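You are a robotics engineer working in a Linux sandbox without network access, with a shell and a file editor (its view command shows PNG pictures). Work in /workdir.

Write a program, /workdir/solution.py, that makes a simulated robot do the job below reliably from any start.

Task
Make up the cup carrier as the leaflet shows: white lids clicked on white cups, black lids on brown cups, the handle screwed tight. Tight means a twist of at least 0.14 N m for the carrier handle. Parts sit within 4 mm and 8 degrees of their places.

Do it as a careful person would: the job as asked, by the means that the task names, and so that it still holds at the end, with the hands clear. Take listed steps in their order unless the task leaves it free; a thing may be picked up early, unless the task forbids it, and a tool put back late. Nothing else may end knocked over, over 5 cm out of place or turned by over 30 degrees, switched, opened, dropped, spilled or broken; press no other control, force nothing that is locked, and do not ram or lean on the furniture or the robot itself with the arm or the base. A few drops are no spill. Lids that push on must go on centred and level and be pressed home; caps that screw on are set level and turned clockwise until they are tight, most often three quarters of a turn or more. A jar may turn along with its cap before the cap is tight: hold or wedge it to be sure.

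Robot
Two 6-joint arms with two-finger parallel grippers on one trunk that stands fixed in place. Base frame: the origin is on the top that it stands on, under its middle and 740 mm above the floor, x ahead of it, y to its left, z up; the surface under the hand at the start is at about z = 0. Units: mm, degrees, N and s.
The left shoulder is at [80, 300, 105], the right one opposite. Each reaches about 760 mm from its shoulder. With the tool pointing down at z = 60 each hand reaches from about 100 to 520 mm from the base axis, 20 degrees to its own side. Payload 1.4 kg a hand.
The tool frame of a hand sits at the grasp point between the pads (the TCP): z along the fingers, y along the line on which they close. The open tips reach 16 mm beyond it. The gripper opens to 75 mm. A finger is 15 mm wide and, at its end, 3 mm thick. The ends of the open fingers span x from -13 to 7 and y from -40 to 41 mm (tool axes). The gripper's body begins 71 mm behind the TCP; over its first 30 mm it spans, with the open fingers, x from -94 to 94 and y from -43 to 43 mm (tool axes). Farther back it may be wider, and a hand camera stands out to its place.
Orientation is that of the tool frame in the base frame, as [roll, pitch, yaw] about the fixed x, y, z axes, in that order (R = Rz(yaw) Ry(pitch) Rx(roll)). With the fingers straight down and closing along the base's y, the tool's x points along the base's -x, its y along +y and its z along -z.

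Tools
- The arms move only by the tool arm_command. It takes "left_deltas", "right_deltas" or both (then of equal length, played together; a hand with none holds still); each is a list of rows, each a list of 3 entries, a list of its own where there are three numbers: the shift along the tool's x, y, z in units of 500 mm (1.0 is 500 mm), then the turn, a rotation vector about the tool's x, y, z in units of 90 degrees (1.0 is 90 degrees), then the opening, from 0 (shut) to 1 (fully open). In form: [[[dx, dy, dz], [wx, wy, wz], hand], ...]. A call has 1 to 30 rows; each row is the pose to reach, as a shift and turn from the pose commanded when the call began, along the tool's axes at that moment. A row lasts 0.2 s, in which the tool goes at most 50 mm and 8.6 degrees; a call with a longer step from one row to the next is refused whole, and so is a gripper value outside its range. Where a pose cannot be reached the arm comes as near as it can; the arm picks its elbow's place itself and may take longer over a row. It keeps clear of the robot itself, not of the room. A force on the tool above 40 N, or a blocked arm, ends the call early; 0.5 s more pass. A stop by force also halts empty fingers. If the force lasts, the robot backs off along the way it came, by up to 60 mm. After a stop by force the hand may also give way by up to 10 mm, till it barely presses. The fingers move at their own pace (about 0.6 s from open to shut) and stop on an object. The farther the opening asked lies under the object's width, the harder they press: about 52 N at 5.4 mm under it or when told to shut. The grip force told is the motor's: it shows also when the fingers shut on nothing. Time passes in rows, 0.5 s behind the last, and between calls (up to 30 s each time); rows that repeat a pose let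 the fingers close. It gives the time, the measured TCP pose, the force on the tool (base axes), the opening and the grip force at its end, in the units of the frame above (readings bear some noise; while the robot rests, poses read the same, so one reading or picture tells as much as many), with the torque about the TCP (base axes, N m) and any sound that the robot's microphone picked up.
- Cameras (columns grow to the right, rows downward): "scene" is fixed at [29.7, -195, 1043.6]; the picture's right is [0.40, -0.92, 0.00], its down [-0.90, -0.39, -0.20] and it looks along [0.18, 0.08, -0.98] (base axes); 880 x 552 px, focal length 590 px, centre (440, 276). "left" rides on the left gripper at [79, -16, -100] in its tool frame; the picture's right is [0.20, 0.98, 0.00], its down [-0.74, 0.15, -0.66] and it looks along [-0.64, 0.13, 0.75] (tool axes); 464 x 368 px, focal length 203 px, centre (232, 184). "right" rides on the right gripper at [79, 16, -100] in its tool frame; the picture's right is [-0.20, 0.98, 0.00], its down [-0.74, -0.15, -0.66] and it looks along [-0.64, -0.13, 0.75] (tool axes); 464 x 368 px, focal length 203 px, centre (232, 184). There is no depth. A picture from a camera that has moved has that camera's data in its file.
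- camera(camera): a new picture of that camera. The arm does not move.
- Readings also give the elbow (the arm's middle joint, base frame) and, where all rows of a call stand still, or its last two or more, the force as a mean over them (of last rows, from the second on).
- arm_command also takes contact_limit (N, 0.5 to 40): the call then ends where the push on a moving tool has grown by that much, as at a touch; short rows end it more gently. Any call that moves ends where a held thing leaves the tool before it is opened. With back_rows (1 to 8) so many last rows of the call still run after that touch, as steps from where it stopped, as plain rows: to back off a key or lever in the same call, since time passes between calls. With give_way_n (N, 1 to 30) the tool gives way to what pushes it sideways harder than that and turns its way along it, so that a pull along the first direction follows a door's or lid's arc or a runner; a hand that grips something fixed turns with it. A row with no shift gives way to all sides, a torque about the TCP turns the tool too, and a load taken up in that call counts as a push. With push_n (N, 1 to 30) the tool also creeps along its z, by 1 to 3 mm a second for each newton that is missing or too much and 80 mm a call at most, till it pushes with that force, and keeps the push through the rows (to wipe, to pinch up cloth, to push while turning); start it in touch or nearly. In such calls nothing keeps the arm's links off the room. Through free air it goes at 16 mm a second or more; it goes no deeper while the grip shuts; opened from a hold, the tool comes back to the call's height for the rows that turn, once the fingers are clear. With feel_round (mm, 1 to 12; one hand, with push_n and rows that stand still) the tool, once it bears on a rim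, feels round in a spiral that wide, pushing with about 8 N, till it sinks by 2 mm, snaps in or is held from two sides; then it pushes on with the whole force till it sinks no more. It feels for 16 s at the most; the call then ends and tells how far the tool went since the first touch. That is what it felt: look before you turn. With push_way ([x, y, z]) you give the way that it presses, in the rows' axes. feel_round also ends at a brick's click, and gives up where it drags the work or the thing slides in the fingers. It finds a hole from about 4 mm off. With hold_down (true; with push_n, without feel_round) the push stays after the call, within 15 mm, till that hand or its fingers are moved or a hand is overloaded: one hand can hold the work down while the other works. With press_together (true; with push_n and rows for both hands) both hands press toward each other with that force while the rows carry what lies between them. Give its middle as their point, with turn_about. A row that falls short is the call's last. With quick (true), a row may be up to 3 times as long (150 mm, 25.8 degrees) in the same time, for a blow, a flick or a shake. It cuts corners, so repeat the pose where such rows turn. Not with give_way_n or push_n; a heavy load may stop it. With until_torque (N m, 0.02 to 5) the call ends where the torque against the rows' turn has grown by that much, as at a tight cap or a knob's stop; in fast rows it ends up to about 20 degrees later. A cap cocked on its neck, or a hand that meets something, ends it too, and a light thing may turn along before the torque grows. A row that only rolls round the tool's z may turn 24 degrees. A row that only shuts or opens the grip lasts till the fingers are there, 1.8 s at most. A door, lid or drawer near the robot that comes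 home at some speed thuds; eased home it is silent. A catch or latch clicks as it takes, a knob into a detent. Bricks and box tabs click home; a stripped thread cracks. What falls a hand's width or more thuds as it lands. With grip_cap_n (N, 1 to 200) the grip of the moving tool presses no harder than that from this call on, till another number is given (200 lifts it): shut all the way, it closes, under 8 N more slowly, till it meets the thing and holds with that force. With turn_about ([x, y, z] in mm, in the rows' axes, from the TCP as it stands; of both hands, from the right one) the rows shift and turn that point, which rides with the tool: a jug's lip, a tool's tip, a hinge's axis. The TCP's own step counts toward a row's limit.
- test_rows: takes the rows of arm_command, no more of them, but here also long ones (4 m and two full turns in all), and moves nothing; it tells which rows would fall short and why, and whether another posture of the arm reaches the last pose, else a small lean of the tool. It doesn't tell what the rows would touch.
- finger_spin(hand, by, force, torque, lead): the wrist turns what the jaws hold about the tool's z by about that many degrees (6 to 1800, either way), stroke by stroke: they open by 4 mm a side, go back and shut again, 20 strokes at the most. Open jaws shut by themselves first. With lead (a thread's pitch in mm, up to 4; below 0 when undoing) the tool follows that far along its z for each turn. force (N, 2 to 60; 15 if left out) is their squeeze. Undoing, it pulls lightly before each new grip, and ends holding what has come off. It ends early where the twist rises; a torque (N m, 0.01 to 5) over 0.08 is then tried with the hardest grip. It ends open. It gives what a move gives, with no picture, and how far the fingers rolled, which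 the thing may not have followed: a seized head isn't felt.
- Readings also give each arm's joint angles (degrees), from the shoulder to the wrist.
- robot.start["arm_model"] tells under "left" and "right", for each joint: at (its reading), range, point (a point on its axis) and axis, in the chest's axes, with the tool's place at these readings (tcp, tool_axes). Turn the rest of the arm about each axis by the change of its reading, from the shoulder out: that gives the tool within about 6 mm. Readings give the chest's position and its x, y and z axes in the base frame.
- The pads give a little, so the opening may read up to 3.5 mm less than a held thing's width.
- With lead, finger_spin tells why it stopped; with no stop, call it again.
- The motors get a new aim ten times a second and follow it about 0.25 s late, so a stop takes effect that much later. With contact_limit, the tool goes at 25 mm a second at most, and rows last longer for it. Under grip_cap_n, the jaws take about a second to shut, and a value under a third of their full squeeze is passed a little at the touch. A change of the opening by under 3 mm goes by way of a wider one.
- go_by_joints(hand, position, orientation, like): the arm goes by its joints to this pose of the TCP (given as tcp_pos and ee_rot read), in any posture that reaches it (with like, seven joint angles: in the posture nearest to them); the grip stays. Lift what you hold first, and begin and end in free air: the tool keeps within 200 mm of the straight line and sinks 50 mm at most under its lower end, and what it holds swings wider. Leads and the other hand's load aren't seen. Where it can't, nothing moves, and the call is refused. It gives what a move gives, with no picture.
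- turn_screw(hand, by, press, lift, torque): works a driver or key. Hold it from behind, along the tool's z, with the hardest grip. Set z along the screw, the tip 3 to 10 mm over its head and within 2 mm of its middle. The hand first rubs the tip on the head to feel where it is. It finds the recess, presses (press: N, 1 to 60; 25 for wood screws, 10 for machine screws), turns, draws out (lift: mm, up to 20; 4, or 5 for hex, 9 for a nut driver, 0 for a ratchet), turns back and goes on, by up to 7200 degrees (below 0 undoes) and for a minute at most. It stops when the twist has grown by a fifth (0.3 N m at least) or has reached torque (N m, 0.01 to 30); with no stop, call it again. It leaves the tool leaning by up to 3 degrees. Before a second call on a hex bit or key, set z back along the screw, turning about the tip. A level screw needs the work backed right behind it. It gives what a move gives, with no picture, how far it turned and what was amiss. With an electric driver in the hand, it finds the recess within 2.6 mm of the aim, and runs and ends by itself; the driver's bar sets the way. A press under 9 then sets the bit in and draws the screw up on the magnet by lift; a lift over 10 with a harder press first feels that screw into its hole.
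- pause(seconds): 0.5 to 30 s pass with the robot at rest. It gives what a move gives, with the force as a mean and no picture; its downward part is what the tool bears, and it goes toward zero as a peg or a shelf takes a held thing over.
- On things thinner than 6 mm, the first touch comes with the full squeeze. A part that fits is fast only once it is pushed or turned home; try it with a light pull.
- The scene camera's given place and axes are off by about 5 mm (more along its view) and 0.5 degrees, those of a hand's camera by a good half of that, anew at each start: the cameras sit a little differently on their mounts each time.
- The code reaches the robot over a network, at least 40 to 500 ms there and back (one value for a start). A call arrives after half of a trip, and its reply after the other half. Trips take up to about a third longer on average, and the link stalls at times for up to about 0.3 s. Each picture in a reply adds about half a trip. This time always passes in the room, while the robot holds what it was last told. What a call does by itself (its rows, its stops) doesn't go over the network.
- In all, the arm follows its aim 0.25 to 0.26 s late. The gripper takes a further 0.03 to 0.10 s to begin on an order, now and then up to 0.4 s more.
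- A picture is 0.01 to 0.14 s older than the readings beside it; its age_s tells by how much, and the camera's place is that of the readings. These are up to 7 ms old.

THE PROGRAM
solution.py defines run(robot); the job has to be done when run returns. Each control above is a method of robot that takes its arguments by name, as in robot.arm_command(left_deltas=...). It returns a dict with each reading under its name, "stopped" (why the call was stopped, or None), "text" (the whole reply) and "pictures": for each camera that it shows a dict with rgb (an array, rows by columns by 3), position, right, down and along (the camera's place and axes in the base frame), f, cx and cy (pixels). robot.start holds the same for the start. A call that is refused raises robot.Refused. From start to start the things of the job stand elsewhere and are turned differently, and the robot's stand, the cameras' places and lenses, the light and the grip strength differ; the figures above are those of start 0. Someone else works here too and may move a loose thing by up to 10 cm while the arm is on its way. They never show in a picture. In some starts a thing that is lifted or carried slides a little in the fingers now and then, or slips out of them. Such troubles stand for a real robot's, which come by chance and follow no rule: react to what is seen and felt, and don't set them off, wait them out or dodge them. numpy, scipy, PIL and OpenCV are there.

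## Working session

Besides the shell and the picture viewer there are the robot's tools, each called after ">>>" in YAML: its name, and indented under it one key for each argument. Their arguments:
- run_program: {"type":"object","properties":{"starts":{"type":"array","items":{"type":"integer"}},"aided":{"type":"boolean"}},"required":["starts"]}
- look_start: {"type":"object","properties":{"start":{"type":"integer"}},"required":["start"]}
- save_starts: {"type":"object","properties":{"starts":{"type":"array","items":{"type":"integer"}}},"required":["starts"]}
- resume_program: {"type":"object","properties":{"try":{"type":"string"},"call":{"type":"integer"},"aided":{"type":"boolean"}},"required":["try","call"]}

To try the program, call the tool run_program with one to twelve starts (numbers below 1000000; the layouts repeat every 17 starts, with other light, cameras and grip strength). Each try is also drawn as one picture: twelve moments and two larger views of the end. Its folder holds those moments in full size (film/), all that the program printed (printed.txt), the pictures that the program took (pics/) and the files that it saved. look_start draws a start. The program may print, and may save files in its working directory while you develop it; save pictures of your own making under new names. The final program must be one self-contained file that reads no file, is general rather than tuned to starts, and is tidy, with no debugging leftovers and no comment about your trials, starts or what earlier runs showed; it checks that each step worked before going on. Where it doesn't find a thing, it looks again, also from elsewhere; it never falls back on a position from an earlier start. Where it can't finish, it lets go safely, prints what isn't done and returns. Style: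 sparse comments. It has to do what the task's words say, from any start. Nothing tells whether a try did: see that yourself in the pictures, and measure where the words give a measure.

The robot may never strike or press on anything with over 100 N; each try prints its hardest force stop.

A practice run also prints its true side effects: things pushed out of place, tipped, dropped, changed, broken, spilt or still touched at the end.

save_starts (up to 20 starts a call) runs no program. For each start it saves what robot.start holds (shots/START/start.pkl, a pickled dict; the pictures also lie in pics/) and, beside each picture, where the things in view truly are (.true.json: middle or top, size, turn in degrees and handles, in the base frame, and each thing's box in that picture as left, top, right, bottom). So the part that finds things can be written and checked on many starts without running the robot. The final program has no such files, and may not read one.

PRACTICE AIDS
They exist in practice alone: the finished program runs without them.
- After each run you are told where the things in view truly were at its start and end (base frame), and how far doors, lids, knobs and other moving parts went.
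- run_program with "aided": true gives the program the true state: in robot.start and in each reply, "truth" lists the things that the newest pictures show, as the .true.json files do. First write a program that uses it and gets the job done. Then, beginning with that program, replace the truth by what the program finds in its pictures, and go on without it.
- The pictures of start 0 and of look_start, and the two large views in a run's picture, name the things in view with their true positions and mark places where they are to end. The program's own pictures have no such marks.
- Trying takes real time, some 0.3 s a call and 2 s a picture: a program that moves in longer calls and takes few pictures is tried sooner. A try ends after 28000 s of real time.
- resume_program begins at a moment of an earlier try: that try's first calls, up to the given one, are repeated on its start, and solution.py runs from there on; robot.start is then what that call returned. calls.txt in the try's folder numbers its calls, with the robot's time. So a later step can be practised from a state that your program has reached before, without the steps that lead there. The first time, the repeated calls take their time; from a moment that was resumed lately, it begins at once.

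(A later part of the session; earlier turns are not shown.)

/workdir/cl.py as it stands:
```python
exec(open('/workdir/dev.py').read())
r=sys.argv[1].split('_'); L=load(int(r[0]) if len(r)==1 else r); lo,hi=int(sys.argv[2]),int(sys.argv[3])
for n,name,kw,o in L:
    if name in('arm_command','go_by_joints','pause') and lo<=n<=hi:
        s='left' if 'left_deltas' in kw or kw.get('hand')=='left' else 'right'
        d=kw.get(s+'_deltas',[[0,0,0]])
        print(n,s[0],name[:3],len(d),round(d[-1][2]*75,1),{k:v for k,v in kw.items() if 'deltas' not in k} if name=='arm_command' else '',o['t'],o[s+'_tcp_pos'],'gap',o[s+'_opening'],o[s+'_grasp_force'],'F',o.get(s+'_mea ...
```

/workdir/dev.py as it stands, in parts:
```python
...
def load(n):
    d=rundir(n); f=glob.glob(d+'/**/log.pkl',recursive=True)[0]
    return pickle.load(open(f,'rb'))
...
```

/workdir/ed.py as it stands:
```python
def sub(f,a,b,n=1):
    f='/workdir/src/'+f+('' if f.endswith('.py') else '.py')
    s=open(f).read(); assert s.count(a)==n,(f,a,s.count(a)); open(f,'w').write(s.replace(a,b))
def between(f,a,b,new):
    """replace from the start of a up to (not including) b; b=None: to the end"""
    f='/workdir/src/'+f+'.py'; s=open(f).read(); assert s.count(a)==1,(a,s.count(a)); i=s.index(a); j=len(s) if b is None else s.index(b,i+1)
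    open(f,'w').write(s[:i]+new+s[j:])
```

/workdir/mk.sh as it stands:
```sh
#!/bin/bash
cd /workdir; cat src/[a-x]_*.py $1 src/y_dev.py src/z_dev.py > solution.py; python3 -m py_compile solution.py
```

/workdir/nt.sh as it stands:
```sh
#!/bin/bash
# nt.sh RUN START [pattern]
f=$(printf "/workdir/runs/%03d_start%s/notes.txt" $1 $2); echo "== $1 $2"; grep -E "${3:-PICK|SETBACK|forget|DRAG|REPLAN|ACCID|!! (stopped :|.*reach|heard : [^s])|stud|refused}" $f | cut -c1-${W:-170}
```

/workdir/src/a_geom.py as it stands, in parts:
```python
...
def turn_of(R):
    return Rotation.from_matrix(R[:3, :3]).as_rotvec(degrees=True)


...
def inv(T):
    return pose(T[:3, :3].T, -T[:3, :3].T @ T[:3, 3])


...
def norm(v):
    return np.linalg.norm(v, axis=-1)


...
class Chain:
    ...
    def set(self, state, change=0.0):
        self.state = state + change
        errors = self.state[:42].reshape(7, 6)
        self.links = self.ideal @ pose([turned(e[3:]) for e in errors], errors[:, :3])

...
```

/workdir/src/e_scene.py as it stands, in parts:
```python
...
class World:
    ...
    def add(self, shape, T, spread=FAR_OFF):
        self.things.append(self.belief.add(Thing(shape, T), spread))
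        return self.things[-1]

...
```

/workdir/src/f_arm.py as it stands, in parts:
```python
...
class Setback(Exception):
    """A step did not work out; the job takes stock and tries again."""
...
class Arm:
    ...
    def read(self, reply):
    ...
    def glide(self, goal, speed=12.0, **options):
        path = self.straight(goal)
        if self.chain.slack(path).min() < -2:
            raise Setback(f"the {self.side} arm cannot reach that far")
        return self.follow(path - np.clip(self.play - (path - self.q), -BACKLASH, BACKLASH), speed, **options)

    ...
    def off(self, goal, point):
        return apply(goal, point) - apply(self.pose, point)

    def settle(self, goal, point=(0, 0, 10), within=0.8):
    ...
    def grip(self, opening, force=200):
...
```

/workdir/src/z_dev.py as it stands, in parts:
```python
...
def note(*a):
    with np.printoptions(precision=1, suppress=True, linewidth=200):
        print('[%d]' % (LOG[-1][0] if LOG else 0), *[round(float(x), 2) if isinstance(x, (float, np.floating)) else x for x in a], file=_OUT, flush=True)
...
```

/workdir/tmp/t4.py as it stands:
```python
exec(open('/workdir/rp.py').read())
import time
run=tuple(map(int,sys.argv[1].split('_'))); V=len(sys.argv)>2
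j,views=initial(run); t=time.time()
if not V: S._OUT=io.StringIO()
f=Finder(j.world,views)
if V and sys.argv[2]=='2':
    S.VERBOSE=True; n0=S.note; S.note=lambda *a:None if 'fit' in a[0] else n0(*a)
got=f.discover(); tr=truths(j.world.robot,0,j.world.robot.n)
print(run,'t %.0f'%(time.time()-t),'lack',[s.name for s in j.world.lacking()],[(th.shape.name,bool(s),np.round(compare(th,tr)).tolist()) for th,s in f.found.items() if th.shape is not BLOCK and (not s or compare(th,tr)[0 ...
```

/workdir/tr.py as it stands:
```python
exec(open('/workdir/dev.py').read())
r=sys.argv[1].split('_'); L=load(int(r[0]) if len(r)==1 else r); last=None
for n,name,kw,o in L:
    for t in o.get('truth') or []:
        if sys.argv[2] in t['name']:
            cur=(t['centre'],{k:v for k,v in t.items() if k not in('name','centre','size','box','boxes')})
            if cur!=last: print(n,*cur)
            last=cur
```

```bash
cd /workdir; grep -E '^\[(26[4-9]|27[0-3]|29[0-9]|30[0-9]|31[01])\]' runs/026_start21/notes.txt | cut -c1-200; python3 cl.py 26_21 264 274; python3 cl.py 26_21 290 311; python3 cl.py 26_21 346 360
```

```text
[264] DRAG lid [ 751.5 -462.6   -0.1] [-77.3  20.7   0. ] 31 64 75
[272]    settle 2 9.72
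[272] SETBACK something is in the right hand's way []
[290] DRAG lid [ 751.5 -462.7   -0.1] [-77.3  20.7   0. ] 31 64 75
[298]    settle 2 1.71
[299]    settle 3 1.65
[300]    settle 4 3.86
[304]    settle 2 2.24
[310]   dragged to [ 678.7 -442.8    0. ]
[311] PICK right lid black [ 678.7 -442.8    0. ] 0.02 w 60 lean 45.02 -16.1
265 r arm 2 0.0 {'grip_cap_n': 15} 445.2 [398.9, -170.1, 109.4] gap 0.0 4.2 F [-0.96, -0.37, -0.56] -0.03  
266 r arm 7 0.0 {} 447.3 [377.2, -176.6, 185.0] gap 0.0 3.5 F [-0.34, -0.24, -0.87] 0.0  
267 r arm 28 0.0 {} 453.5 [759.1, -469.7, 209.8] gap 0.0 4.0 F [-2.0, 0.4, -1.6] -0.03  
268 r arm 1 0.0 {} 454.4 [759.1, -469.8, 209.8] gap 0.0 3.2 F [-2.6, 0.59, -0.27] -0.03  
269 r arm 11 0.0 {} 457.2 [771.1, -473.0, 56.8] gap 0.0 3.3 F [-1.43, 0.55, 0.67] 0.01  
271 r arm 5 0.0 {} 459.1 [775.7, -476.7, 44.0] gap 0.0 3.3 F [-0.67, 0.38, 0.43] 0.01  
272 r arm 4 0.0 {} 460.6 [772.0, -473.0, 32.6] gap 0.0 3.5 F [-0.07, -0.17, -0.75] -0.02  
273 r arm 8 0.0 {} 463.0 [772.4, -473.1, 68.0] gap 0.0 3.6 F [1.9, -0.54, -0.19] 0.04  
274 r arm 28 0.0 {} 469.2 [220.0, -589.3, 207.3] gap 0.0 3.4 F [0.4, -1.0, 0.7] -0.01  
291 r arm 2 0.0 {'grip_cap_n': 15} 501.6 [118.5, -111.7, 212.6] gap 0.0 3.6 F [0.41, 0.03, -0.29] 0.0  
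292 r arm 7 0.0 {} 503.7 [116.0, -135.6, 254.8] gap 0.0 3.7 F [0.41, -0.13, -0.92] 0.02  
293 r arm 28 0.0 {} 509.9 [496.7, -41.3, 270.0] gap 0.0 3.7 F [-2.0, -0.7, -2.5] 0.02  
294 r arm 28 0.0 {} 516.2 [761.3, -465.9, 206.9] gap 0.0 3.6 F [-2.29, 0.97, 0.13] 0.0  
295 r arm 10 0.0 {} 518.8 [771.8, -473.4, 50.1] gap 0.0 3.2 F [-3.19, 1.38, -0.15] 0.0  
297 r arm 4 0.0 {} 520.6 [775.8, -477.6, 50.8] gap 0.0 3.5 F [-0.96, 0.5, 0.73] 0.03  
298 r arm 5 0.0 {} 522.2 [774.8, -475.8, 42.5] gap 0.0 3.6 F [3.05, -0.85, -0.4] -0.02  
299 r arm 4 0.0 {} 523.7 [773.6, -476.7, 40.4] gap 0.0 4.0 F [1.15, -0.58, 0.17] 0.03  
300 r arm 4 0.0 {} 525.1 [773.2, -475.8, 38.3] gap 0.0 3.9 F [2.19, -0.8, -0.61] 0.02  
301 r arm 4 0.0 {} 526.6 [773.7, -476.1, 41.6] gap 0.0 3.5 F [-1.2, 0.65, -0.44] -0.01  
303 r arm 4 0.0 {} 528.3 [774.2, -478.4, 39.8] gap 0.0 3.3 F [0.74, -0.2, 0.32] 0.04  
304 r arm 4 0.0 {} 529.8 [773.9, -473.5, 32.4] gap 0.0 3.5 F [1.4, -0.47, 0.04] -0.03  
305 r arm 4 0.0 {} 531.2 [772.8, -476.9, 33.7] gap 0.0 3.7 F [-2.71, 0.85, 0.27] -0.03  
306 r arm 5 0.0 {} 532.9 [772.4, -474.9, 26.3] gap 0.0 3.7 F [-0.89, 0.37, 1.36] 0.0  
307 r arm 24 0.0 {} 538.4 [697.3, -457.9, 26.9] gap 0.0 3.6 F [2.57, -0.63, 0.77] -0.04  
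308 r arm 8 0.0 {} 540.6 [699.3, -456.2, 67.4] gap 0.0 3.5 F [-0.03, -0.05, -0.84] 0.02  
309 r arm 2 75.0 {'grip_cap_n': 200} 542.1 [699.1, -456.1, 67.4] gap 75.0 0.1 F [-0.4, 0.17, -0.76] -0.01  
347 r arm 27 75.0 {} 601.3 [690.9, -300.7, 155.7] gap 73.8 0.1 F [-3.0, 0.55, -0.8] -0.01  
349 r arm 6 75.0 {} 603.5 [691.2, -306.6, 130.4] gap 73.8 0.1 F [1.45, 0.06, 0.87] -0.02  
351 r arm 6 75.0 {} 605.7 [691.6, -306.3, 112.4] gap 73.8 0.0 F [0.57, -0.44, 0.57] -0.01  
353 r arm 4 75.0 {} 607.5 [691.1, -304.9, 106.1] gap 73.8 0.1 F [0.44, -0.31, 0.57] 0.0  
354 r arm 4 75.0 {} 609.0 [689.0, -306.5, 100.7] gap 73.8 0.1 F [-0.58, -0.01, 0.06] 0.0  
355 r arm 4 75.0 {} 610.4 [690.0, -303.5, 102.8] gap 73.8 0.1 F [-1.61, 0.21, 0.08] -0.01  
356 r arm 4 75.0 {} 611.9 [690.8, -306.2, 104.4] gap 73.8 0.1 F [-0.67, 0.26, -0.35] -0.02  
357 r arm 2 0.0 {'grip_cap_n': 200} 613.6 [691.5, -306.7, 105.1] gap 55.1 55.3 F [0.88, 0.09, -0.02] 0.01  
358 r arm 2 0.0 {} 614.7 [691.5, -306.7, 105.1] gap 55.1 54.8 F [1.09, 0.09, -0.05] -0.02  
359 r arm 9 0.0 {} 617.7 [691.5, -305.1, 147.0] gap 0.1 42.5 F [-2.35, 0.39, -0.35] -0.01  stopped in row 9 (right hand): the held thing left the tool;
360 r arm 2 0.0 {'grip_cap_n': 200} 618.7 [691.5, -305.1, 146.9] gap 0.1 42.1 F [0.1, 0.1, 0.08] -0.02  
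```

```bash
cd /workdir; python3 - <<'EOF'
from ed import *
between('f_arm', '    def settle(self', '    def grip(self', '''    def settle(self, goal, point=(0, 0, 10), within=0.8):
        sag, before = self.sag, None
        for attempt in range(6):
            miss = self.off(goal, point)
            note("   settle", attempt, miss) if attempt > 1 and norm(miss) > 1.5 else None  # dev
            if norm(miss) < within and norm(turn_of(inv(goal) @ self.pose)) < 1.2:
                return
            if attempt > 1 and norm(miss) > 5.5 and norm(miss - before) < 3:
                self.sag = sag
                raise Setback(f"something is in the {self.side} hand's way")
            before = miss
            self.glide(goal)

''')
EOF
./nt.sh 25 12 '.' | tail -60; ls runs/025_start12/*.pkl; cat tmp/t2.py; cat rp.py; cat tmp/acc.py
```

```text
== 25 12
[1] leaflet [454.2  89.7   0. ] -43.75 0.98
[8] carrier [ 369.  -160.5    0. ] 35.5 0.9
[24]   found cup [197.4 -64.6  32. ] 0 True 1.03 sssss 0.88
[24]   found cup [ 81.2 -92.1  32. ] 0 True 1.04 sss 0.89
[24]   found cup [154.9  26.3  32. ] 0 True 0.94 sss 0.79
[24]   found cup [ 137.5 -170.3   32. ] 0 True 0.95 ss 0.86
[24]   found lid [ 215.1 -263.5    7. ] 0 True 1.04 ssss 0.84
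[24]   found lid [ 488.1 -298.4    7. ] 0 True 0.98 smsss 0.77
[24]   found lid [ 198.7 -399.2    7. ] 0 True 0.74 sss 0.91
[24]   found block [ 544.3 -427.3   10. ] 0 True 1.06 ssss 0.87
[24]   found handle [ 382.4 -334.6  100. ] 0 True 0.89 sssss 0.91
[24]   found lid [ 608.  -184.9    6.9] 0 True 0.64 sssss 0.95
[28] PICK right cup white [155.   25.8   0. ] 0.02 w 54.0 lean 15.01 -5.43
[47]    settle 2 1.96
[52]   closed 50.6 3.1
[54]   in hand [ 0.1 -0.2  0.4] [-0.4 -1.6 -0.1] 50.6
[71]   fitted [ 1.2  0.2 -0.3] 1.01
[71]    truth tasting cup [386.0, -101.0, 35.0] mine-true [ 0.4  0.3 -0.6] {'yaw': -169.0, 'tilt': 0, 'foot_top_z': [6.0, 63.0]}
[72] PICK right cup white [ 137.8 -170.6    0. ] 0.03 w 54.0 lean 10.03 -7.71
[82]   closed 50.1 2.8
[84]   in hand [-0.4 -0.2 -2.2] [-0.4 -0.5 -0.2] 50.1
[92]    settle 2 2.3
[93]    settle 3 1.65
[102]   fitted [-0.4 -0.4 -0.1] 0.16
[102]    truth tasting cup [365.0, -215.0, 35.0] mine-true [ 0.9 -0.5 -0.1] {'yaw': -45.0, 'tilt': 0, 'foot_top_z': [6.0, 63.0]}
[107] PICK right cup tan [197.6 -64.5  -0.1] 0.03 w 54.0 lean 14.98 -7.52
[118]   closed 48.3 5.2
[120]   in hand [ 0.1 -0.1  0. ] [ 0.1 -1.4 -0.8] 48.3
[121] ACCIDENT cup [ 302.  -112.9  135.4] 19.72
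[122] SETBACK test drop []
[141]   found cup [ 311.7 -107.3   66.1] 0 False 0.46 ssss 0.82
[148]   found cup [ 311.  -107.6   66.5] 0 False 0.35 sssssss 0.82
[148] PICK right cup tan [ 311.1 -107.3   34.5] 0.54 w 54.0 lean 15.47 -8.37
[158]   closed 48.2 4.7
[160]   in hand [-0.   0.2  0.6] [-0.3 -0.1 -0.6] 48.2
[175]   fitted [-0.3 -0.9 -0.2] 0.12
[175]    truth tasting cup [433.0, -169.0, 35.0] mine-true [-0.2  0.4 -0.3] {'yaw': -163.0, 'tilt': 0, 'foot_top_z': [6.0, 63.0]}
[178] PICK right cup tan [ 81.4 -92.    0.1] 0.19 w 54.0 lean 20.17 -9.61
[195]   closed 47.0 7.0
[197]   in hand [ 2.  -0.3  1.5] [-1.3 -0.7  0.2] 47.0
[216]   fitted [ 0.9 -0.4 -0.7] 0.19
[216]    truth tasting cup [319.0, -149.0, 35.0] mine-true [ 0.6  0.2 -0.7] {'yaw': -63.0, 'tilt': 0, 'foot_top_z': [6.0, 63.0]}
[217] PICK right lid white [ 215.5 -263.5   -0.1] 0.15 w 60 lean 10.14 -8.37
[230]   closed 59.7 16.3
[232]   in hand [-0.3  0.  -0.1] [-0.1 -0.   0.1] 59.7
[233] ACCIDENT lid [ 370.1 -158.5  138. ] 7.58
[234] SETBACK test drop []
[253]   found lid [ 366.9 -158.4   44.7] 45 False 0.76 sss 0.83
[260]   found lid [ 365.1 -158.4   47.2] 38 False 0.7 ssssss 0.81
[262] SETBACK there is no way to take the lid []
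[279] SETBACK there is no way to take the lid []
[296] SETBACK there is no way to take the lid []
[313] SETBACK there is no way to take the lid []
[330] SETBACK there is no way to take the lid []
runs/025_start12/back0122.pkl
runs/025_start12/back0234.pkl
runs/025_start12/back0262.pkl
runs/025_start12/back0279.pkl
runs/025_start12/back0296.pkl
runs/025_start12/back0313.pkl
runs/025_start12/back0330.pkl
runs/025_start12/log.pkl
runs/025_start12/step0024.pkl
runs/025_start12/step0054.pkl
runs/025_start12/step0071.pkl
runs/025_start12/step0084.pkl
runs/025_start12/step0102.pkl
runs/025_start12/step0120.pkl
runs/025_start12/step0148.pkl
runs/025_start12/step0160.pkl
runs/025_start12/step0175.pkl
runs/025_start12/step0197.pkl
runs/025_start12/step0216.pkl
runs/025_start12/step0232.pkl
runs/025_start12/step0260.pkl
runs/025_start12/step0277.pkl
runs/025_start12/step0294.pkl
runs/025_start12/step0311.pkl
runs/025_start12/step0328.pkl
exec(open('/workdir/rp.py').read())
import time
def fake(s,p): print('  ->',p.arm.side,p.thing.shape.name,'w',p.grip.width,'lean',round(angle_between((p.thing.pose@p.hold)[:3,2],-UP)),'hold',p.hold[:3,3],'to',p.place.at,round(angle_between(p.facing[:3,2],-UP)),'att',round(angle_between(p.goal[:3,2],UP)),round(p.score,1))
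Job.set_down=Job.pick=Job.seat_cup=Job.click_lid=Job.set_handle=fake; Job.make_room_for=lambda s,a:None
def tryit(j):
    t=time.time()
    try: j.step()
    except Setback as e: print('  ',e)
    print('   t',round(time.time()-t))
def up(j):
    for t in j.world.things:
        if not hasattr(t,'fitted'): t.fitted=t in j.fitted; t.alarms=0
    return j
if __name__=='__main__':
  for a in sys.argv[1:]:
    r,s,n=map(int,a.split('_')); print(a); tryit(up(snapshot((r,s),n)))
# offline replay of a run with the code it ran with, then move the state into the current code
exec(open('/workdir/dev.py').read())
import types,io,copy
def build(text,name):
    m=types.ModuleType(name); sys.modules[name]=m
    text=text.replace("_OUT = open('notes.txt', 'w')","import sys; _OUT = sys.stdout").replace("SAVE = True","SAVE = False")
    exec(compile(text,name,'exec'),m.__dict__); return m
class Stop(BaseException): pass
class Replay:
    class Refused(Exception): pass
    def __init__(s,run,stop):
        s.L={n:(name,o) for n,name,kw,o in load(run) if not name.startswith('keep')}; s.n=0; s.stop=stop
        for p in shots(run): s.L[p['n']][1]['pictures'][p['cam']]=p
        s.start=s.L[0][1]
    def __getattr__(s,name):
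        def g(**kw):
            s.n+=1
            if s.n>=s.stop: raise Stop
            if s.n not in s.L: raise s.Refused('refused')
            assert s.L[s.n][0]==name,(s.n,name,s.L[s.n][0]); return s.L[s.n][1]
        return g
S=build(open('/workdir/solution.py').read(),'cur')
def state(run,stop):
    """job just before call `stop` (9999: at the end), in the current code"""
    f='/workdir/tmp/st_%s_%s_%d.pkl'%(*run,stop); r=Replay(run,stop)
    if not os.path.exists(f):
        m=build(open(rundir(run)+'/solution.py').read(),'old'); m._OUT=io.StringIO(); m.print=lambda *a,**k:None
        job=m.Job(r)
        try: job.do()
        except Stop: pass
        class P(pickle.Pickler):
            def persistent_id(s,o):
                if o is r: return 'robot'
                if isinstance(o,m.Shape): return next((k for k,v in m.__dict__.items() if v is o),None)
        P(open(f,'wb')).dump(job)
    class U(pickle.Unpickler):
        def persistent_load(s,k): return r if k=='robot' else getattr(S,k)
        def find_class(s,mod,n): return getattr(S,n) if mod=='old' else super().find_class(mod,n)
    r.n,r.stop=stop-1,99999
    return U(open(f,'rb')).load()
def snapshot(run,n,stop=None):
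    """job from the latest snapshot at or before call n; with stop, replayed (current code) to just before that call"""
    f=max((f for f in glob.glob(rundir(run)+'/[sb]???[0-9]*.pkl') if int(f[-8:-4])<=n),key=lambda f:int(f[-8:-4])); r=Replay(run,stop or 99999); r.n=int(f[-8:-4])
    class U(pickle.Unpickler):
        def persistent_load(s,k): return r if k=='robot' else getattr(S,k)
    job=U(open(f,'rb')).load()
    if stop:
        out,S._OUT=S._OUT,io.StringIO()
        try: job.step() if 'step' in f[-12:] else job.recover()
        except Stop: pass
        S._OUT=out; r.n,r.stop=stop-1,99999
    return job
def show(world,views,k=.6):
    ims=[]
    for v in views:
        im=S.overlay(world,v,2 if v.size[0]<500 else 1)
        if im.shape[0]==736: im=im[:540][::-1,::-1]
        ims.append(cv2.resize(np.ascontiguousarray(im),None,fx=k,fy=k,interpolation=cv2.INTER_AREA))
    sheet(ims,max(1,int(1700/(928*k))))
globals().update({k:v for k,v in S.__dict__.items() if k not in globals() and not k.startswith('_')})
Arm.allowed=lambda s,t:True
def why(a,q,gap,skip=()):
    out=[]
    for nm,b in zip('fhlL',a.balls(q,gap)):
        if nm=='l': b=b[:-2]
        if not len(b): continue
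        out.append(((b[:,2]-b[:,3]).min(),nm,'table'))
        for t in a.world.things+a.world.fixed:
            if not(t in skip and nm in'fL'): d=t.distance(b[:,:3])-b[:,3]; out.append((d.min(),nm+str(d.argmin()),t.shape.name))
    return ' '.join('%.0f %s-%s'%o for o in sorted(out)[:3])
def initial(run):
    """job and views at the first search of a recorded run"""
    r=Replay(run,9999); j=S.Job(r); got=[]
    def fp(arm,views,ins): got.extend(views); raise Stop
    j.find_parts=fp; out,S._OUT=S._OUT,io.StringIO()
    try: j.do()
    except Stop: pass
    S._OUT=out; return j,got
def passive(j,hi):
    """takes in the recorded calls up to hi; returns the views"""
    r=j.world.robot; views=[]
    while r.n<hi:
        name,o=r.L.get(r.n+1,('',0))
        if name=='camera': views.append(j.world.look(list(o['pictures'])[0]))
        else:
            r.n+=1
            if name in('arm_command','go_by_joints'):
                for a in j.world.arms.values(): a.read(o)
    return views
def truths(r,lo,hi):
    out=[]
    for n in range(hi,lo-1,-1):
        for t in (r.L.get(n,(0,{}))[1].get('truth') or []) if r.L.get(n,('',))[0] in('camera','start') else []:
            if not any(t['name']==u['name'] and norm(np.subtract(t['centre'],u['centre']))<12 for u in out): out.append(t)
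    return out
def compare(th,tr):
    c=apply(th.pose,[0,0,{'handle':55,'cup':28.5,'lid':8.5,'block':13}.get(th.shape.name,24)])
    t=min(tr,key=lambda x:norm(np.array(x['centre'])-c)+999*(not x['name'].endswith(th.shape.name)))
    return norm(c-t['centre']),th.lean-t.get('tilt',0)


_step = Job.step
_ACC = {}
def _accident_step(self):
    if not _ACC:
        _ACC['rng'] = np.random.default_rng(int(self.world.robot.start['pictures']['scene']['rgb'].sum()) + 1)
        _ACC['due'] = {int(_ACC['rng'].integers(6, 10)), int(_ACC['rng'].integers(2, 6))} | ({1} if _ACC['rng'].random() < 0.4 else set())
    rng, arm, n = _ACC['rng'], self.main, len(self.open_places())
    if arm.held and n in _ACC['due'] and arm.held.shape.name == self.open_places()[0][1]:
        _ACC['due'].remove(n)
        way = (self.carrier.at - arm.held.middle) * [1, 1, 0]
        for _ in range(200):
            T = shifted(arm.pose, unit(way) * rng.uniform(20, min(norm(way), 220)) + rng.uniform(0, 80) * UP) @ pose(rot('y', rng.uniform(-45, 45)) @ rot('x', rng.uniform(-20, 20)))
            q = arm.chain.solve(T)
            if arm.chain.slack(q) > 3 and arm.clearance(q)[0] > 25 and arm.allowed(T):
                arm.travel(q)
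                note('ACCIDENT', arm.held.shape.name, arm.held.middle, arm.held.lean)
                arm.grip(OPEN)
                raise Setback('test drop')
    return _step(self)
Job.step = _accident_step
```

```bash
cd /workdir; cat ov.py; ls runs/025_start12/ov*.jpg | tail -12; ./nt.sh 25 14 '.' | tail -40
```

```text
import sys
exec(open('/workdir/dev.py').read())
r=sys.argv[1].split('_'); d=rundir(int(r[0]) if len(r)==1 else r)
fs=sorted(glob.glob(d+'/ov*.jpg'));ns=[int(f[-8:-4]) for f in fs]
if len(sys.argv)==2: print(ns);sys.exit()
k=float(os.environ.get('K',.6));pick=[]
for a in sys.argv[2:]:
    if '-' in a: lo,hi=map(int,a.split('-'));pick+=[n for n in ns if lo<=n<=hi]
    else: pick.append(min(ns,key=lambda n:abs(n-int(a))))
ims=[]
for n in pick:
    im=cv2.imread(fs[ns.index(n)])[...,::-1]
    if im.shape[0]==736: im=im[:540][::-1,::-1]
    ims.append(label(cv2.resize(np.ascontiguousarray(im),None,fx=k,fy=k,interpolation=cv2.INTER_AREA),n))
sheet(ims,max(1,int(1700/(928*k))))
runs/025_start12/ov0305.jpg
runs/025_start12/ov0307.jpg
runs/025_start12/ov0309.jpg
runs/025_start12/ov0311.jpg
runs/025_start12/ov0314.jpg
runs/025_start12/ov0316.jpg
runs/025_start12/ov0318.jpg
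runs/025_start12/ov0320.jpg
runs/025_start12/ov0322.jpg
runs/025_start12/ov0324.jpg
runs/025_start12/ov0326.jpg
runs/025_start12/ov0328.jpg
[97]   fitted [-0.3 -0.1 -0.1] 0.06
[97]    truth tasting cup [404.0, -191.0, 35.0] mine-true [-0.3 -0.1 -0.3] {'yaw': 47.0, 'tilt': 0, 'foot_top_z': [6.0, 63.0]}
[99] PICK right cup tan [260.4 -50.1  -0.2] 0.04 w 54.0 lean 20.02 -8.19
[110]   closed 50.6 2.0
[112]   in hand [ 0.1 -0.1 -0.9] [ 0.2 -1.2  0.1] 50.6
[128]   fitted [-0.  -0.2 -0.8] 0.41
[128]    truth tasting cup [347.0, -133.0, 35.0] mine-true [-1.  0. -1.] {'yaw': 172.0, 'tilt': 0, 'foot_top_z': [6.0, 63.0]}
[130] PICK right cup tan [111.1 -16.8  -0.1] 0.02 w 54.0 lean 5.02 -11.3
[141]   closed 48.0 5.6
[143]   in hand [-0.4  0.3 -1.2] [ 0.1 -0.9  0. ] 48.0
[144] ACCIDENT cup [ 263.1 -131.8  128.7] 13.98
[145] SETBACK test drop []
[165]   found cup [ 225.1 -123.1   22.6] 83 False 0.94 sssss 0.79
[175]   found cup [ 225.4 -122.8   21.9] 83 False 0.87 ssssssss 0.82
[179] PICK right cup tan [ 254.7 -135.1   18.1] 83.27 w 54.0 lean 28.27 -17.06
[189]   closed 48.4 4.1
[191]   in hand [-0.7  0.1 -0.1] [ 0.2 -0.6 -0.9] 48.4
[199] SETBACK a cup is not where it was [('cup', 'missed', 1)]
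[230]   fitted [ 0.2  0.4 -0.2] 0.6
[230]    truth tasting cup [347.0, -249.0, 35.0] mine-true [ 0.3  0.2 -0.3] {'yaw': -147.0, 'tilt': 0, 'foot_top_z': [6.0, 63.0]}
[232] PICK right lid white [ 570.6 -531.     0.2] 0.14 w 60 lean 30.0 -9.49
[245]   closed 59.6 17.1
[247]   in hand [ 0.1 -0.1 -0.3] [ 0.2 -0.5 -0.2] 59.6
[259]   !! heard : snap
[259]   clicked True [-0.6  0.3 -0.8] 4
[264] PICK right lid white [ 555.6 -238.3    0.3] 0.14 w 60 lean 25.0 -10.15
[272]    settle 2 1.79
[275]   closed 60.0 16.7
[277]   in hand [-0.4  0.   0.3] [-0.  -0.2  0.2] 60.0
[278] ACCIDENT lid [ 389.  -199.9  123.1] 13.01
[279] SETBACK test drop []
[342] SETBACK a lid is missing []
[376]   found lid [179.3 476.5  21.6] 34 False 0.34 ssss 0.61
[399]   found lid [858.7 -65.4  28.8] 49 False 0.38 ssms 0.64
[402] SETBACK a lid is missing []
[436]   found lid [183.  478.7  22.8] 34 False 0.36 msss 0.6
[459]   found lid [853.3 -56.7  26.5] 49 False 0.43 sss 0.68
[462]   found lid [847.5 -52.   27.8] 49 False 0.37 sss 0.69
[464] SETBACK there is no way to take the lid []
[481] SETBACK there is no way to take the lid []
```

```bash
cd /workdir; K=.55 python3 ov.py 25_12 254-260; cp tmp/a.png tmp/a1.png; K=.45 python3 ov.py 25_14 281-305; python3 tr.py 25_14 "sip lid" | tail -5; python3 tr.py 25_12 "sip lid" | tail -5; cat tmp/t6.py
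```

```text
481 [689.0, -346.0, 9.0] {'yaw': 177.0, 'tilt': 0, 'foot_top_z': [0.0, 17.0]}
482 [391.0, -201.0, 69.0] {'yaw': -1.0, 'tilt': 13, 'foot_top_z': [51.0, 86.0]}
482 [426.0, -482.0, 9.0] {'yaw': 131.0, 'tilt': 0, 'foot_top_z': [0.0, 17.0]}
482 [291.0, -192.0, 67.0] {'yaw': -176.0, 'tilt': 0, 'foot_top_z': [58.0, 75.0]}
482 [689.0, -346.0, 9.0] {'yaw': 177.0, 'tilt': 0, 'foot_top_z': [0.0, 17.0]}
330 [612.0, -186.0, 9.0] {'yaw': -141.0, 'tilt': 0, 'foot_top_z': [0.0, 17.0]}
331 [490.0, -299.0, 9.0] {'yaw': 129.0, 'tilt': 0, 'foot_top_z': [0.0, 17.0]}
331 [203.0, -399.0, 9.0] {'yaw': -130.0, 'tilt': 0, 'foot_top_z': [0.0, 17.0]}
331 [372.0, -155.0, 51.0] {'yaw': -20.0, 'tilt': 15, 'foot_top_z': [32.0, 70.0]}
331 [612.0, -186.0, 9.0] {'yaw': -141.0, 'tilt': 0, 'foot_top_z': [0.0, 17.0]}
exec(open('/workdir/rp.py').read())
import time
run=tuple(map(int,sys.argv[1].split('_'))); lo,hi=int(sys.argv[2]),int(sys.argv[3])
j=snapshot(run,lo); w=j.world
for a in w.arms.values():
    if a.held: w.forget(a.held); a.held=None
for t in list(w.things):
    if t.shape is BLACK_LID and len(sys.argv)>4: w.forget(t)
views=passive(j,hi); print(len(views),[s.name for s in w.lacking()])
S.VERBOSE=True; n0=S.note; S.note=lambda *a:None if 'fit' in a[0] else n0(*a)
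t=time.time(); f=Finder(w,views); got=f.discover(); tr=truths(w.robot,lo+3,hi)
print('t',time.time()-t,[(th.shape.name,bool(s),np.round(compare(th,tr)).tolist()) for th,s in f.found.items()])
print([(t['name'],t['centre'],t['tilt']) for t in tr if 'lid' in t['name']])
```

View /workdir/tmp/a1.png

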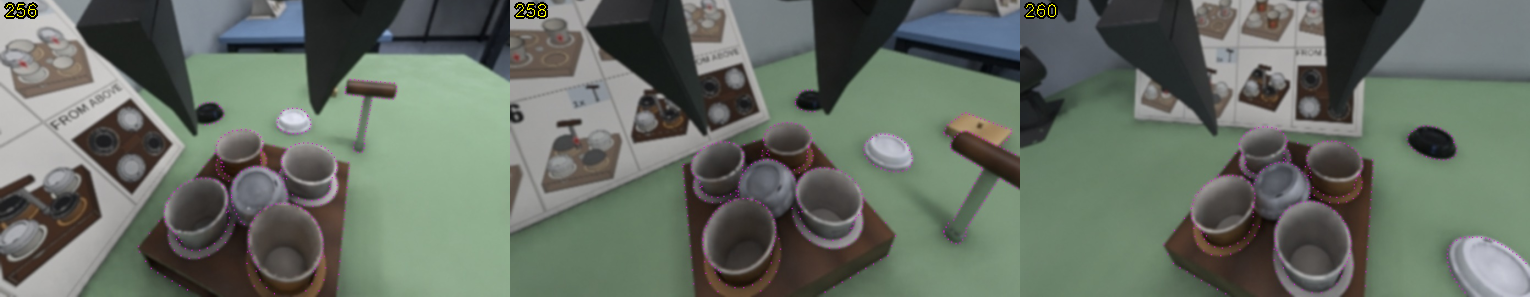

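View /workdir/tmp/a.png

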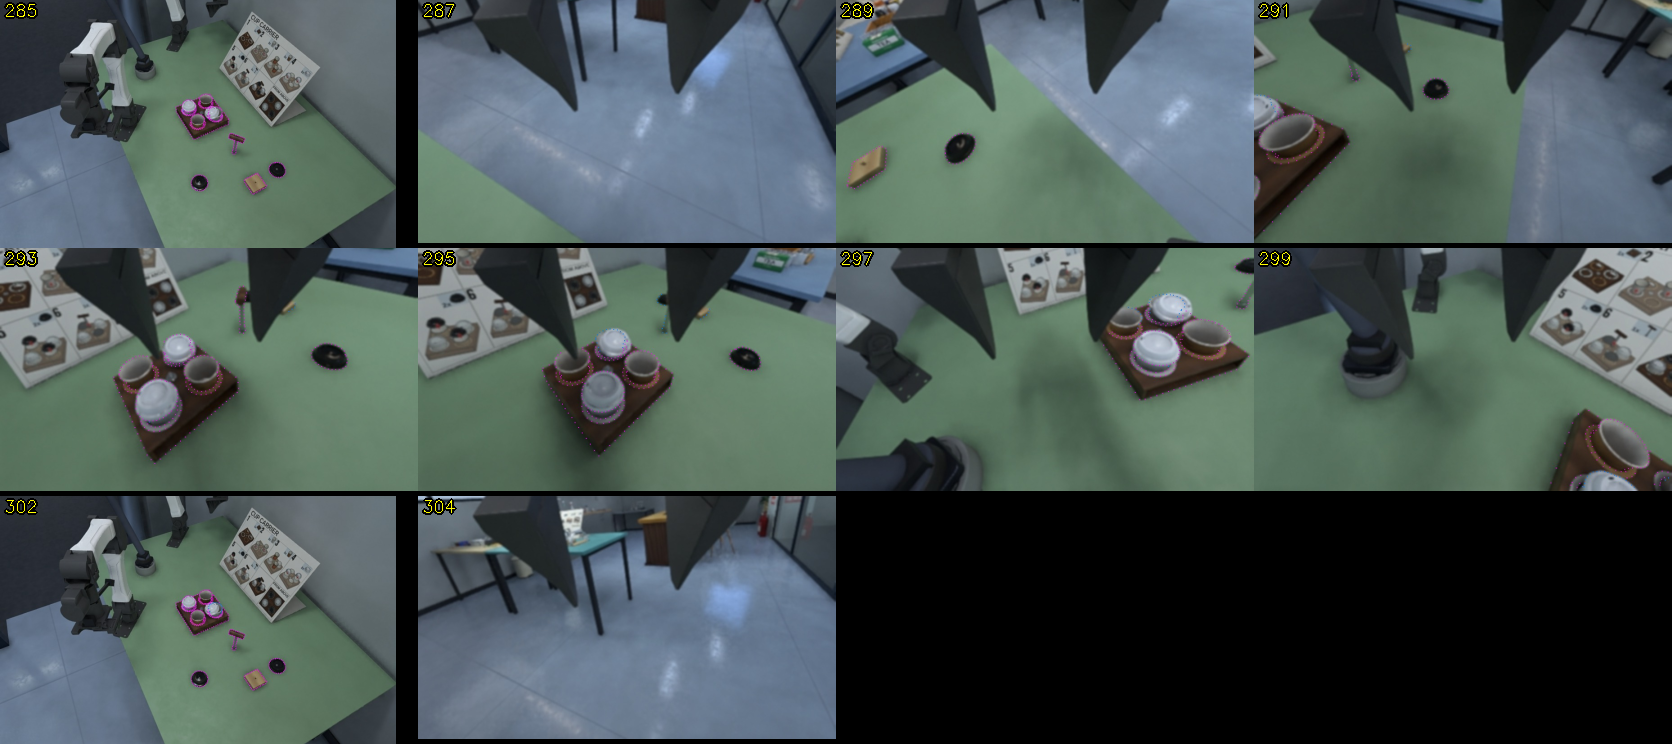

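```bash
cd /workdir; cat > tmp/slips.py <<'EOF'
exec(open('/workdir/dev.py').read())
for d in sorted(glob.glob('/workdir/runs/0*')):
    if not os.path.exists(d+'/log.pkl') or int(d.split('/')[-1][:3])<8: continue
    L=[x for x in pickle.load(open(d+'/log.pkl','rb')) if not x[1].startswith('keep')]
    for i,(n,name,kw,o) in enumerate(L):
        if 'left the tool' in str(o.get('stopped')):
            side='left' if 'left hand' in o['stopped'] else 'right'
            car=next((t['centre'] for _,_,_,oo in L[i::-1] for t in (oo.get('truth') or []) if t['name']=='cup carrier'),None)
            odd=set()
            for _,nm,_,oo in L[i:i+25]:
                for t in (oo.get('truth') or []):
                    if t['name'] in('leaflet','peg block','cup carrier'): continue
                    if t.get('tilt',0)>4 or t['centre'][2] not in (29,35,9,67,55,94,66,68): odd.add((t['name'],t['centre'][2],t.get('tilt')))
            print(d.split('/')[-1],n,np.round(o[side+'_tcp_pos']),'gap before',L[i-1][3].get(side+'_opening'),'dist car',car and round(np.hypot(*(np.array(car)-o[side+'_tcp_pos'])[:2])),odd)
EOF
python3 tmp/slips.py; ls runs | wc -l
```

```text
013_start0 43 [114. -66.  60.] gap before 47.2 dist car 182 {('tasting cup', 85.0, 2), ('tasting cup', 184.0, 10), ('tasting cup', 177.0, 4), ('tasting cup', 187.0, 12), ('tasting cup', 183.0, 9), ('tasting cup', 183.0, 6), ('tasting cup', 184.0, 12), ('tasting cup', 182.0, 6), ('tasting cup', 182.0, 2), ('tasting cup', 202.0, 8), ('tasting cup', 203.0, 8)}
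013_start0 96 [428. -91.  56.] gap before 49.2 dist car 175 {('tasting cup', 22.0, 83), ('carrier handle', 9.0, 88)}
013_start0 97 [429. -92.  58.] gap before 47.1 dist car 176 {('tasting cup', 22.0, 83), ('carrier handle', 9.0, 88)}
013_start0 128 [ 460. -221.   26.] gap before 46.4 dist car 201 {('tasting cup', 22.0, 83), ('carrier handle', 9.0, 88)}
014_start0 284 [ 592. -269.  120.] gap before None dist car 341 set()
015_start7 71 [691. 267. 144.] gap before None dist car 330 set()
017_start13 177 [137. -11. 109.] gap before 45.2 dist car 301 set()
017_start13 211 [132. -24. 110.] gap before 44.9 dist car 293 {('tasting cup', 23.0, 83)}
018_start13 325 [ 687. -224.  279.] gap before 0.0 dist car 380 {('carrier handle', 9.0, 88)}
018_start8 228 [ 499. -370.  118.] gap before None dist car 236 set()
018_start9 215 [395. -10.  64.] gap before 59.6 dist car 190 set()
019_start11 233 [ 320. -162.  114.] gap before 59.8 dist car 57 {('carrier handle', 22.0, 90), ('sip lid', 69.0, 12)}
019_start11 362 [ 312. -160.   52.] gap before 59.5 dist car 76 {('tasting cup', 39.0, 14), ('sip lid', 103.0, 64), ('tasting cup', 47.0, 11), ('sip lid', 64.0, 102), ('tasting cup', 50.0, 12), ('sip lid', 68.0, 82), ('sip lid', 72.0, 81), ('carrier handle', 9.0, 88), ('sip lid', 66.0, 62), ('sip lid', 9.0, 180), ('sip lid', 18.0, 152), ('sip lid', 64.0, 104), ('tasting cup', 38.0, 13), ('sip lid', 94.0, 61), ('sip lid', 93.0, 46), ('sip lid', 106.0, 64), ('sip lid', 66.0, 77), ('sip lid', 72.0, 80)}
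020_start5 288 [ 285. -285.  156.] gap before None dist car 14 {('sip lid', 73.0, 2)}
021_start7 440 [176. 151. 204.] gap before None dist car 207 {('tasting cup', 23.0, 83)}
025_start7 67 [292. 174. 116.] gap before None dist car 94 set()
026_start21 359 [ 692. -305.  147.] gap before 55.1 dist car 380 {('carrier handle', 30.0, 116)}
67
```

```bash
cd /workdir; ./mk.sh; python3 tmp/t6.py 25_14 279 300 2>&1 | cut -c1-200 | tail -30;  python3 tmp/t6.py 25_12 234 260 2>&1 | cut -c1-200 | tail -20
```

```text
8 ['lid']
[0]    cand lid [868.1 -21.9   9.8] 180 True 238.75 253 0.21
[0]    cand lid [ 392.1 -206.3   66.5] 37 False 1255.94 1477 0.23
[0]    cand lid [ 390.7 -200.3   61.8] 149 False 1216.11 1430 0.21
[0]    cand lid [ 386.4 -200.1   68.3] 14 False 1195.12 1401 0.21
[0]    cand lid [866.9 -19.5   9.8] 180 True 269.93 287 0.23
[0]    cand lid [871.7 -17.5   7. ] 0 True 268.9 268 0.21
[0]    cand lid [862.9 -26.2  21. ] 169 False 250.88 295 0.22
[0]    cand lid [865.6 -23.   20. ] 21 False 246.31 289 0.21
t 6.130867958068848 []
[('sip lid', [391.0, -201.0, 69.0], 13), ('sip lid', [426.0, -482.0, 9.0], 0), ('sip lid', [291.0, -192.0, 67.0], 0), ('sip lid', [689.0, -346.0, 9.0], 0)]
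11 ['lid']
[0]    cand lid [ 374.2 -159.    46.9] 29 False 7563.17 8897 0.82
[0]    cand lid [ 370.1 -158.1   49.9] 14 False 7448.4 8762 0.77
[0]    cand lid [ 370.9 -157.8   49. ] 13 False 7447.64 8761 0.78
[0]    cand lid [ 371.  -156.5   44.6] 163 False 7427.12 8737 0.8
[0]    cand lid [ 371.4 -156.5   42.2] 177 False 7355.09 8653 0.78
[0]    cand lid [ 367.  -156.6   47.4] 166 False 7294.05 8581 0.78
[0]    cand lid [ 363.8 -157.5   46.1] 55 False 7147.84 8409 0.72
[0]    cand lid [ 363.7 -159.2   56.4] 152 False 6872.05 8084 0.75
[0]    cand lid [ 374.2 -159.    46.9] 29 False 6516.68 8897 0.82
[0]   found lid [ 371.5 -159.    49.8] 18 False 0.82 ssssss 0.77
t 13.312666177749634 [('lid', False, [4.0, 4.0])]
[('sip lid', [490.0, -299.0, 9.0], 0), ('sip lid', [203.0, -399.0, 9.0], 0), ('sip lid', [372.0, -155.0, 51.0], 15), ('sip lid', [612.0, -186.0, 9.0], 0)]
```

```bash
cd /workdir; grep -H "found" runs/02[0-6]*/notes.txt | sed 's/runs\///; s/\/notes.txt//' | awk '{r=$(NF-2); q=$NF; if (r<0.66 || q<0.72) print}' | cut -c1-120; cat tmp/t7.py | head -50; cat tmp/all4.sh
```

```text
021_start7:[32]   found lid [ 44.2 133.    7. ] 0 True 0.9 
021_start7:[32]   found lid [ 43.7 132.3   7. ] 0 True 0.88 
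021_start7:[32]   found lid [ 43.8 133.5   7. ] 0 True 0.95 
021_start7:[32]   found lid [ 43.3 133.5   7. ] 0 True 0.96 
021_start7:[49]   found lid [ 43.6 133.6   7. ] 0 True 0.87 
021_start7:[49]   found lid [ 43.7 134.3   7. ] 0 True 0.94 
021_start7:[49]   found lid [ 43.7 134.3   7. ] 0 False 0.94 
021_start7:[58]   found lid [ 43.8 133.2   7. ] 0 True 0.95 
021_start7:[58]   found lid [ 44.8 131.6   7. ] 0 True 0.84 
021_start7:[193]   found cup [409.3 195.7  25. ] 180 True 0.29 
021_start7:[209]   found cup [410.3 194.1  25. ] 180 True 0.3 
021_start7:[438]   found lid [ 43.3 135.1   7. ] 0 True 1.03 
021_start7:[438]   found lid [ 43.4 135.5   7. ] 0 True 1.06 
021_start7:[485]   found lid [ 43.4 134.8   7. ] 0 True 0.94 
021_start7:[485]   found lid [ 42.8 134.6   7. ] 0 True 0.95 
021_start7:[485]   found lid [ 42.8 134.6   7. ] 0 False 0.95 
025_start12:[24]   found lid [ 608.  -184.9    6.9] 0 True 0.64 sssss 0.95
025_start12:[141]   found cup [ 311.7 -107.3   66.1] 0 False 0.46 ssss 0.82
025_start12:[148]   found cup [ 311.  -107.6   66.5] 0 False 0.35 sssssss 0.82
025_start14:[376]   found lid [179.3 476.5  21.6] 34 False 0.34 ssss 0.61
025_start14:[399]   found lid [858.7 -65.4  28.8] 49 False 0.38 ssms 0.64
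025_start14:[436]   found lid [183.  478.7  22.8] 34 False 0.36 msss 0.6
025_start14:[459]   found lid [853.3 -56.7  26.5] 49 False 0.43 sss 0.68
025_start14:[462]   found lid [847.5 -52.   27.8] 49 False 0.37 sss 0.69
025_start15:[23]   found lid [ 655.6 -328.3    6.9] 0 True 0.61 ssss 0.91
025_start15:[255]   found lid [ 527.5 -239.7    7. ] 0 True 0.86 s 0.65
025_start7:[192]   found cup [407.5 214.7  71.3] 47 False 0.41 ssss 0.76
025_start7:[198]   found cup [408.  214.4  69.8] 44 False 0.37 sssssss 0.87
026_start20:[67]   found cup [342.2 -40.6  32. ] 0 True 0.59 ssss 0.86
026_start21:[23]   found cup [292.3  71.3  32. ] 0 True 0.5 sssss 0.86
026_start21:[379]   found handle [ 643.3 -379.1   13.5] 108 False 0.54 sss 0.87
026_start21:[386]   found handle [ 644.6 -375.5    8.7] 114 False 0.65 sssssss 0.87
026_start21:[417]   found handle [ 623.6 -373.1   10.1] 94 False 0.62 s 0.81
exec(open('/workdir/rp.py').read())
import time
out=io.StringIO(); S._OUT=out
def follow(s,path,*a,**k): s.q=np.array(path[-1]); s.aim=s.q
Arm.follow=follow; Arm.anchor=lambda s:None; Arm.feels=lambda s,w:True
def grip(s,o,f=0): s.opening=s.gap=min(o,75)
Arm.grip=grip
_co=Worker.close_on
def co(s,arm,t,g): _co(s,arm,t,g); arm.gap=g.width
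Worker.close_on=co
_tr=Arm.travel
def trv(s,g):
    if not s.held: s.gap=s.opening
    _tr(s,g)
Arm.travel=trv
Worker.sight=lambda *a:None; Worker.calibrate=lambda *a:None
class Done(Exception): pass
def fin(s,p): s.bring(p,8); raise Done
Job.seat_cup=Job.click_lid=Job.set_handle=fin
def stage(run,n_open):
    for f in sorted(glob.glob(rundir(run)+'/step*.pkl')):
        j=snapshot(run,int(f[-8:-4]))
        if len(j.open_places())==n_open and not j.main.held and j.world.complete(): j.cleared=[]; return j
RUNS=[(21,8),(21,9),(20,5),(20,13),(20,6),(19,12),(20,11),(21,7),(21,0),(19,23)]
def case(seed):
    rng=np.random.default_rng(seed); j=None
    kind=['cup','lid','handle'][seed%3]
    while j is None:
        run=RUNS[rng.integers(len(RUNS))]; j=stage(run,{'cup':rng.choice([6,8]),'lid':rng.choice([2,4]),'handle':1}[kind])
    place,name,col=j.open_places()[0]; t=j.parts(name,col)[0]; c=j.carrier; w=j.world
    mode=['side','side','free','top'][seed//3%4]
    for _ in range(500):
        lean={'cup':rng.choice([82,82,82,180]),'lid':rng.choice([0,180]) if mode=='side' else 180,'handle':88}[kind]
        if mode=='top': lean={'cup':rng.uniform(30,95),'lid':rng.choice([rng.uniform(0,30),rng.uniform(30,90)]),'handle':rng.uniform(60,95)}[kind]
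        T=resting(t.shape,lean,rng.uniform(0,360)); T=shifted(T,-apply(T,t.shape.middle*(.6 if kind=='handle' else 1))*[1,1,0])
        d=rot('z',rng.normal(0,50))@unit((t.at-c.at)*[1,1,0])
        room=lambda T,ts:min(o.distance(apply(T,t.shape.body)).min() for o in ts if o is not t)
        if mode=='top':
            T=shifted(T,c.at+d*rng.uniform(0,65)+120*UP)
            while room(T,w.things)>0 and T[2,3]>0: T=shifted(T,-UP)
            break
        T=shifted(T,c.at+d*90)
        while room(T,[c])<0: T=shifted(T,d)
        T=shifted(T,d*(rng.uniform(0,8) if mode=='side' else rng.uniform(20,200)))
        if room(T,w.things+w.fixed)>=0 and w.inside_table(T[:2,3])>30: break
    w.put(t,T,None,(1,)*6); j.main.q=S.REST.copy()
    return j,t,(seed,run,kind,mode,int(lean),(t.middle-j.main.chain.foot).round().tolist())
def go(seed):
    j,t,info=case(seed); t0=time.time(); out.seek(0); out.truncate(); res='LOOP'
    for k in range(7):
export OMP_NUM_THREADS=1 OPENBLAS_NUM_THREADS=1; ls /workdir/runs | grep -E "^${1:-01[5789]}" | grep -v 018_start12 | sed 's/^0//; s/start//' | xargs -P2 -n1 sh -c 'python3 /workdir/tmp/t4.py $0 2>&1 | tail -1'
```

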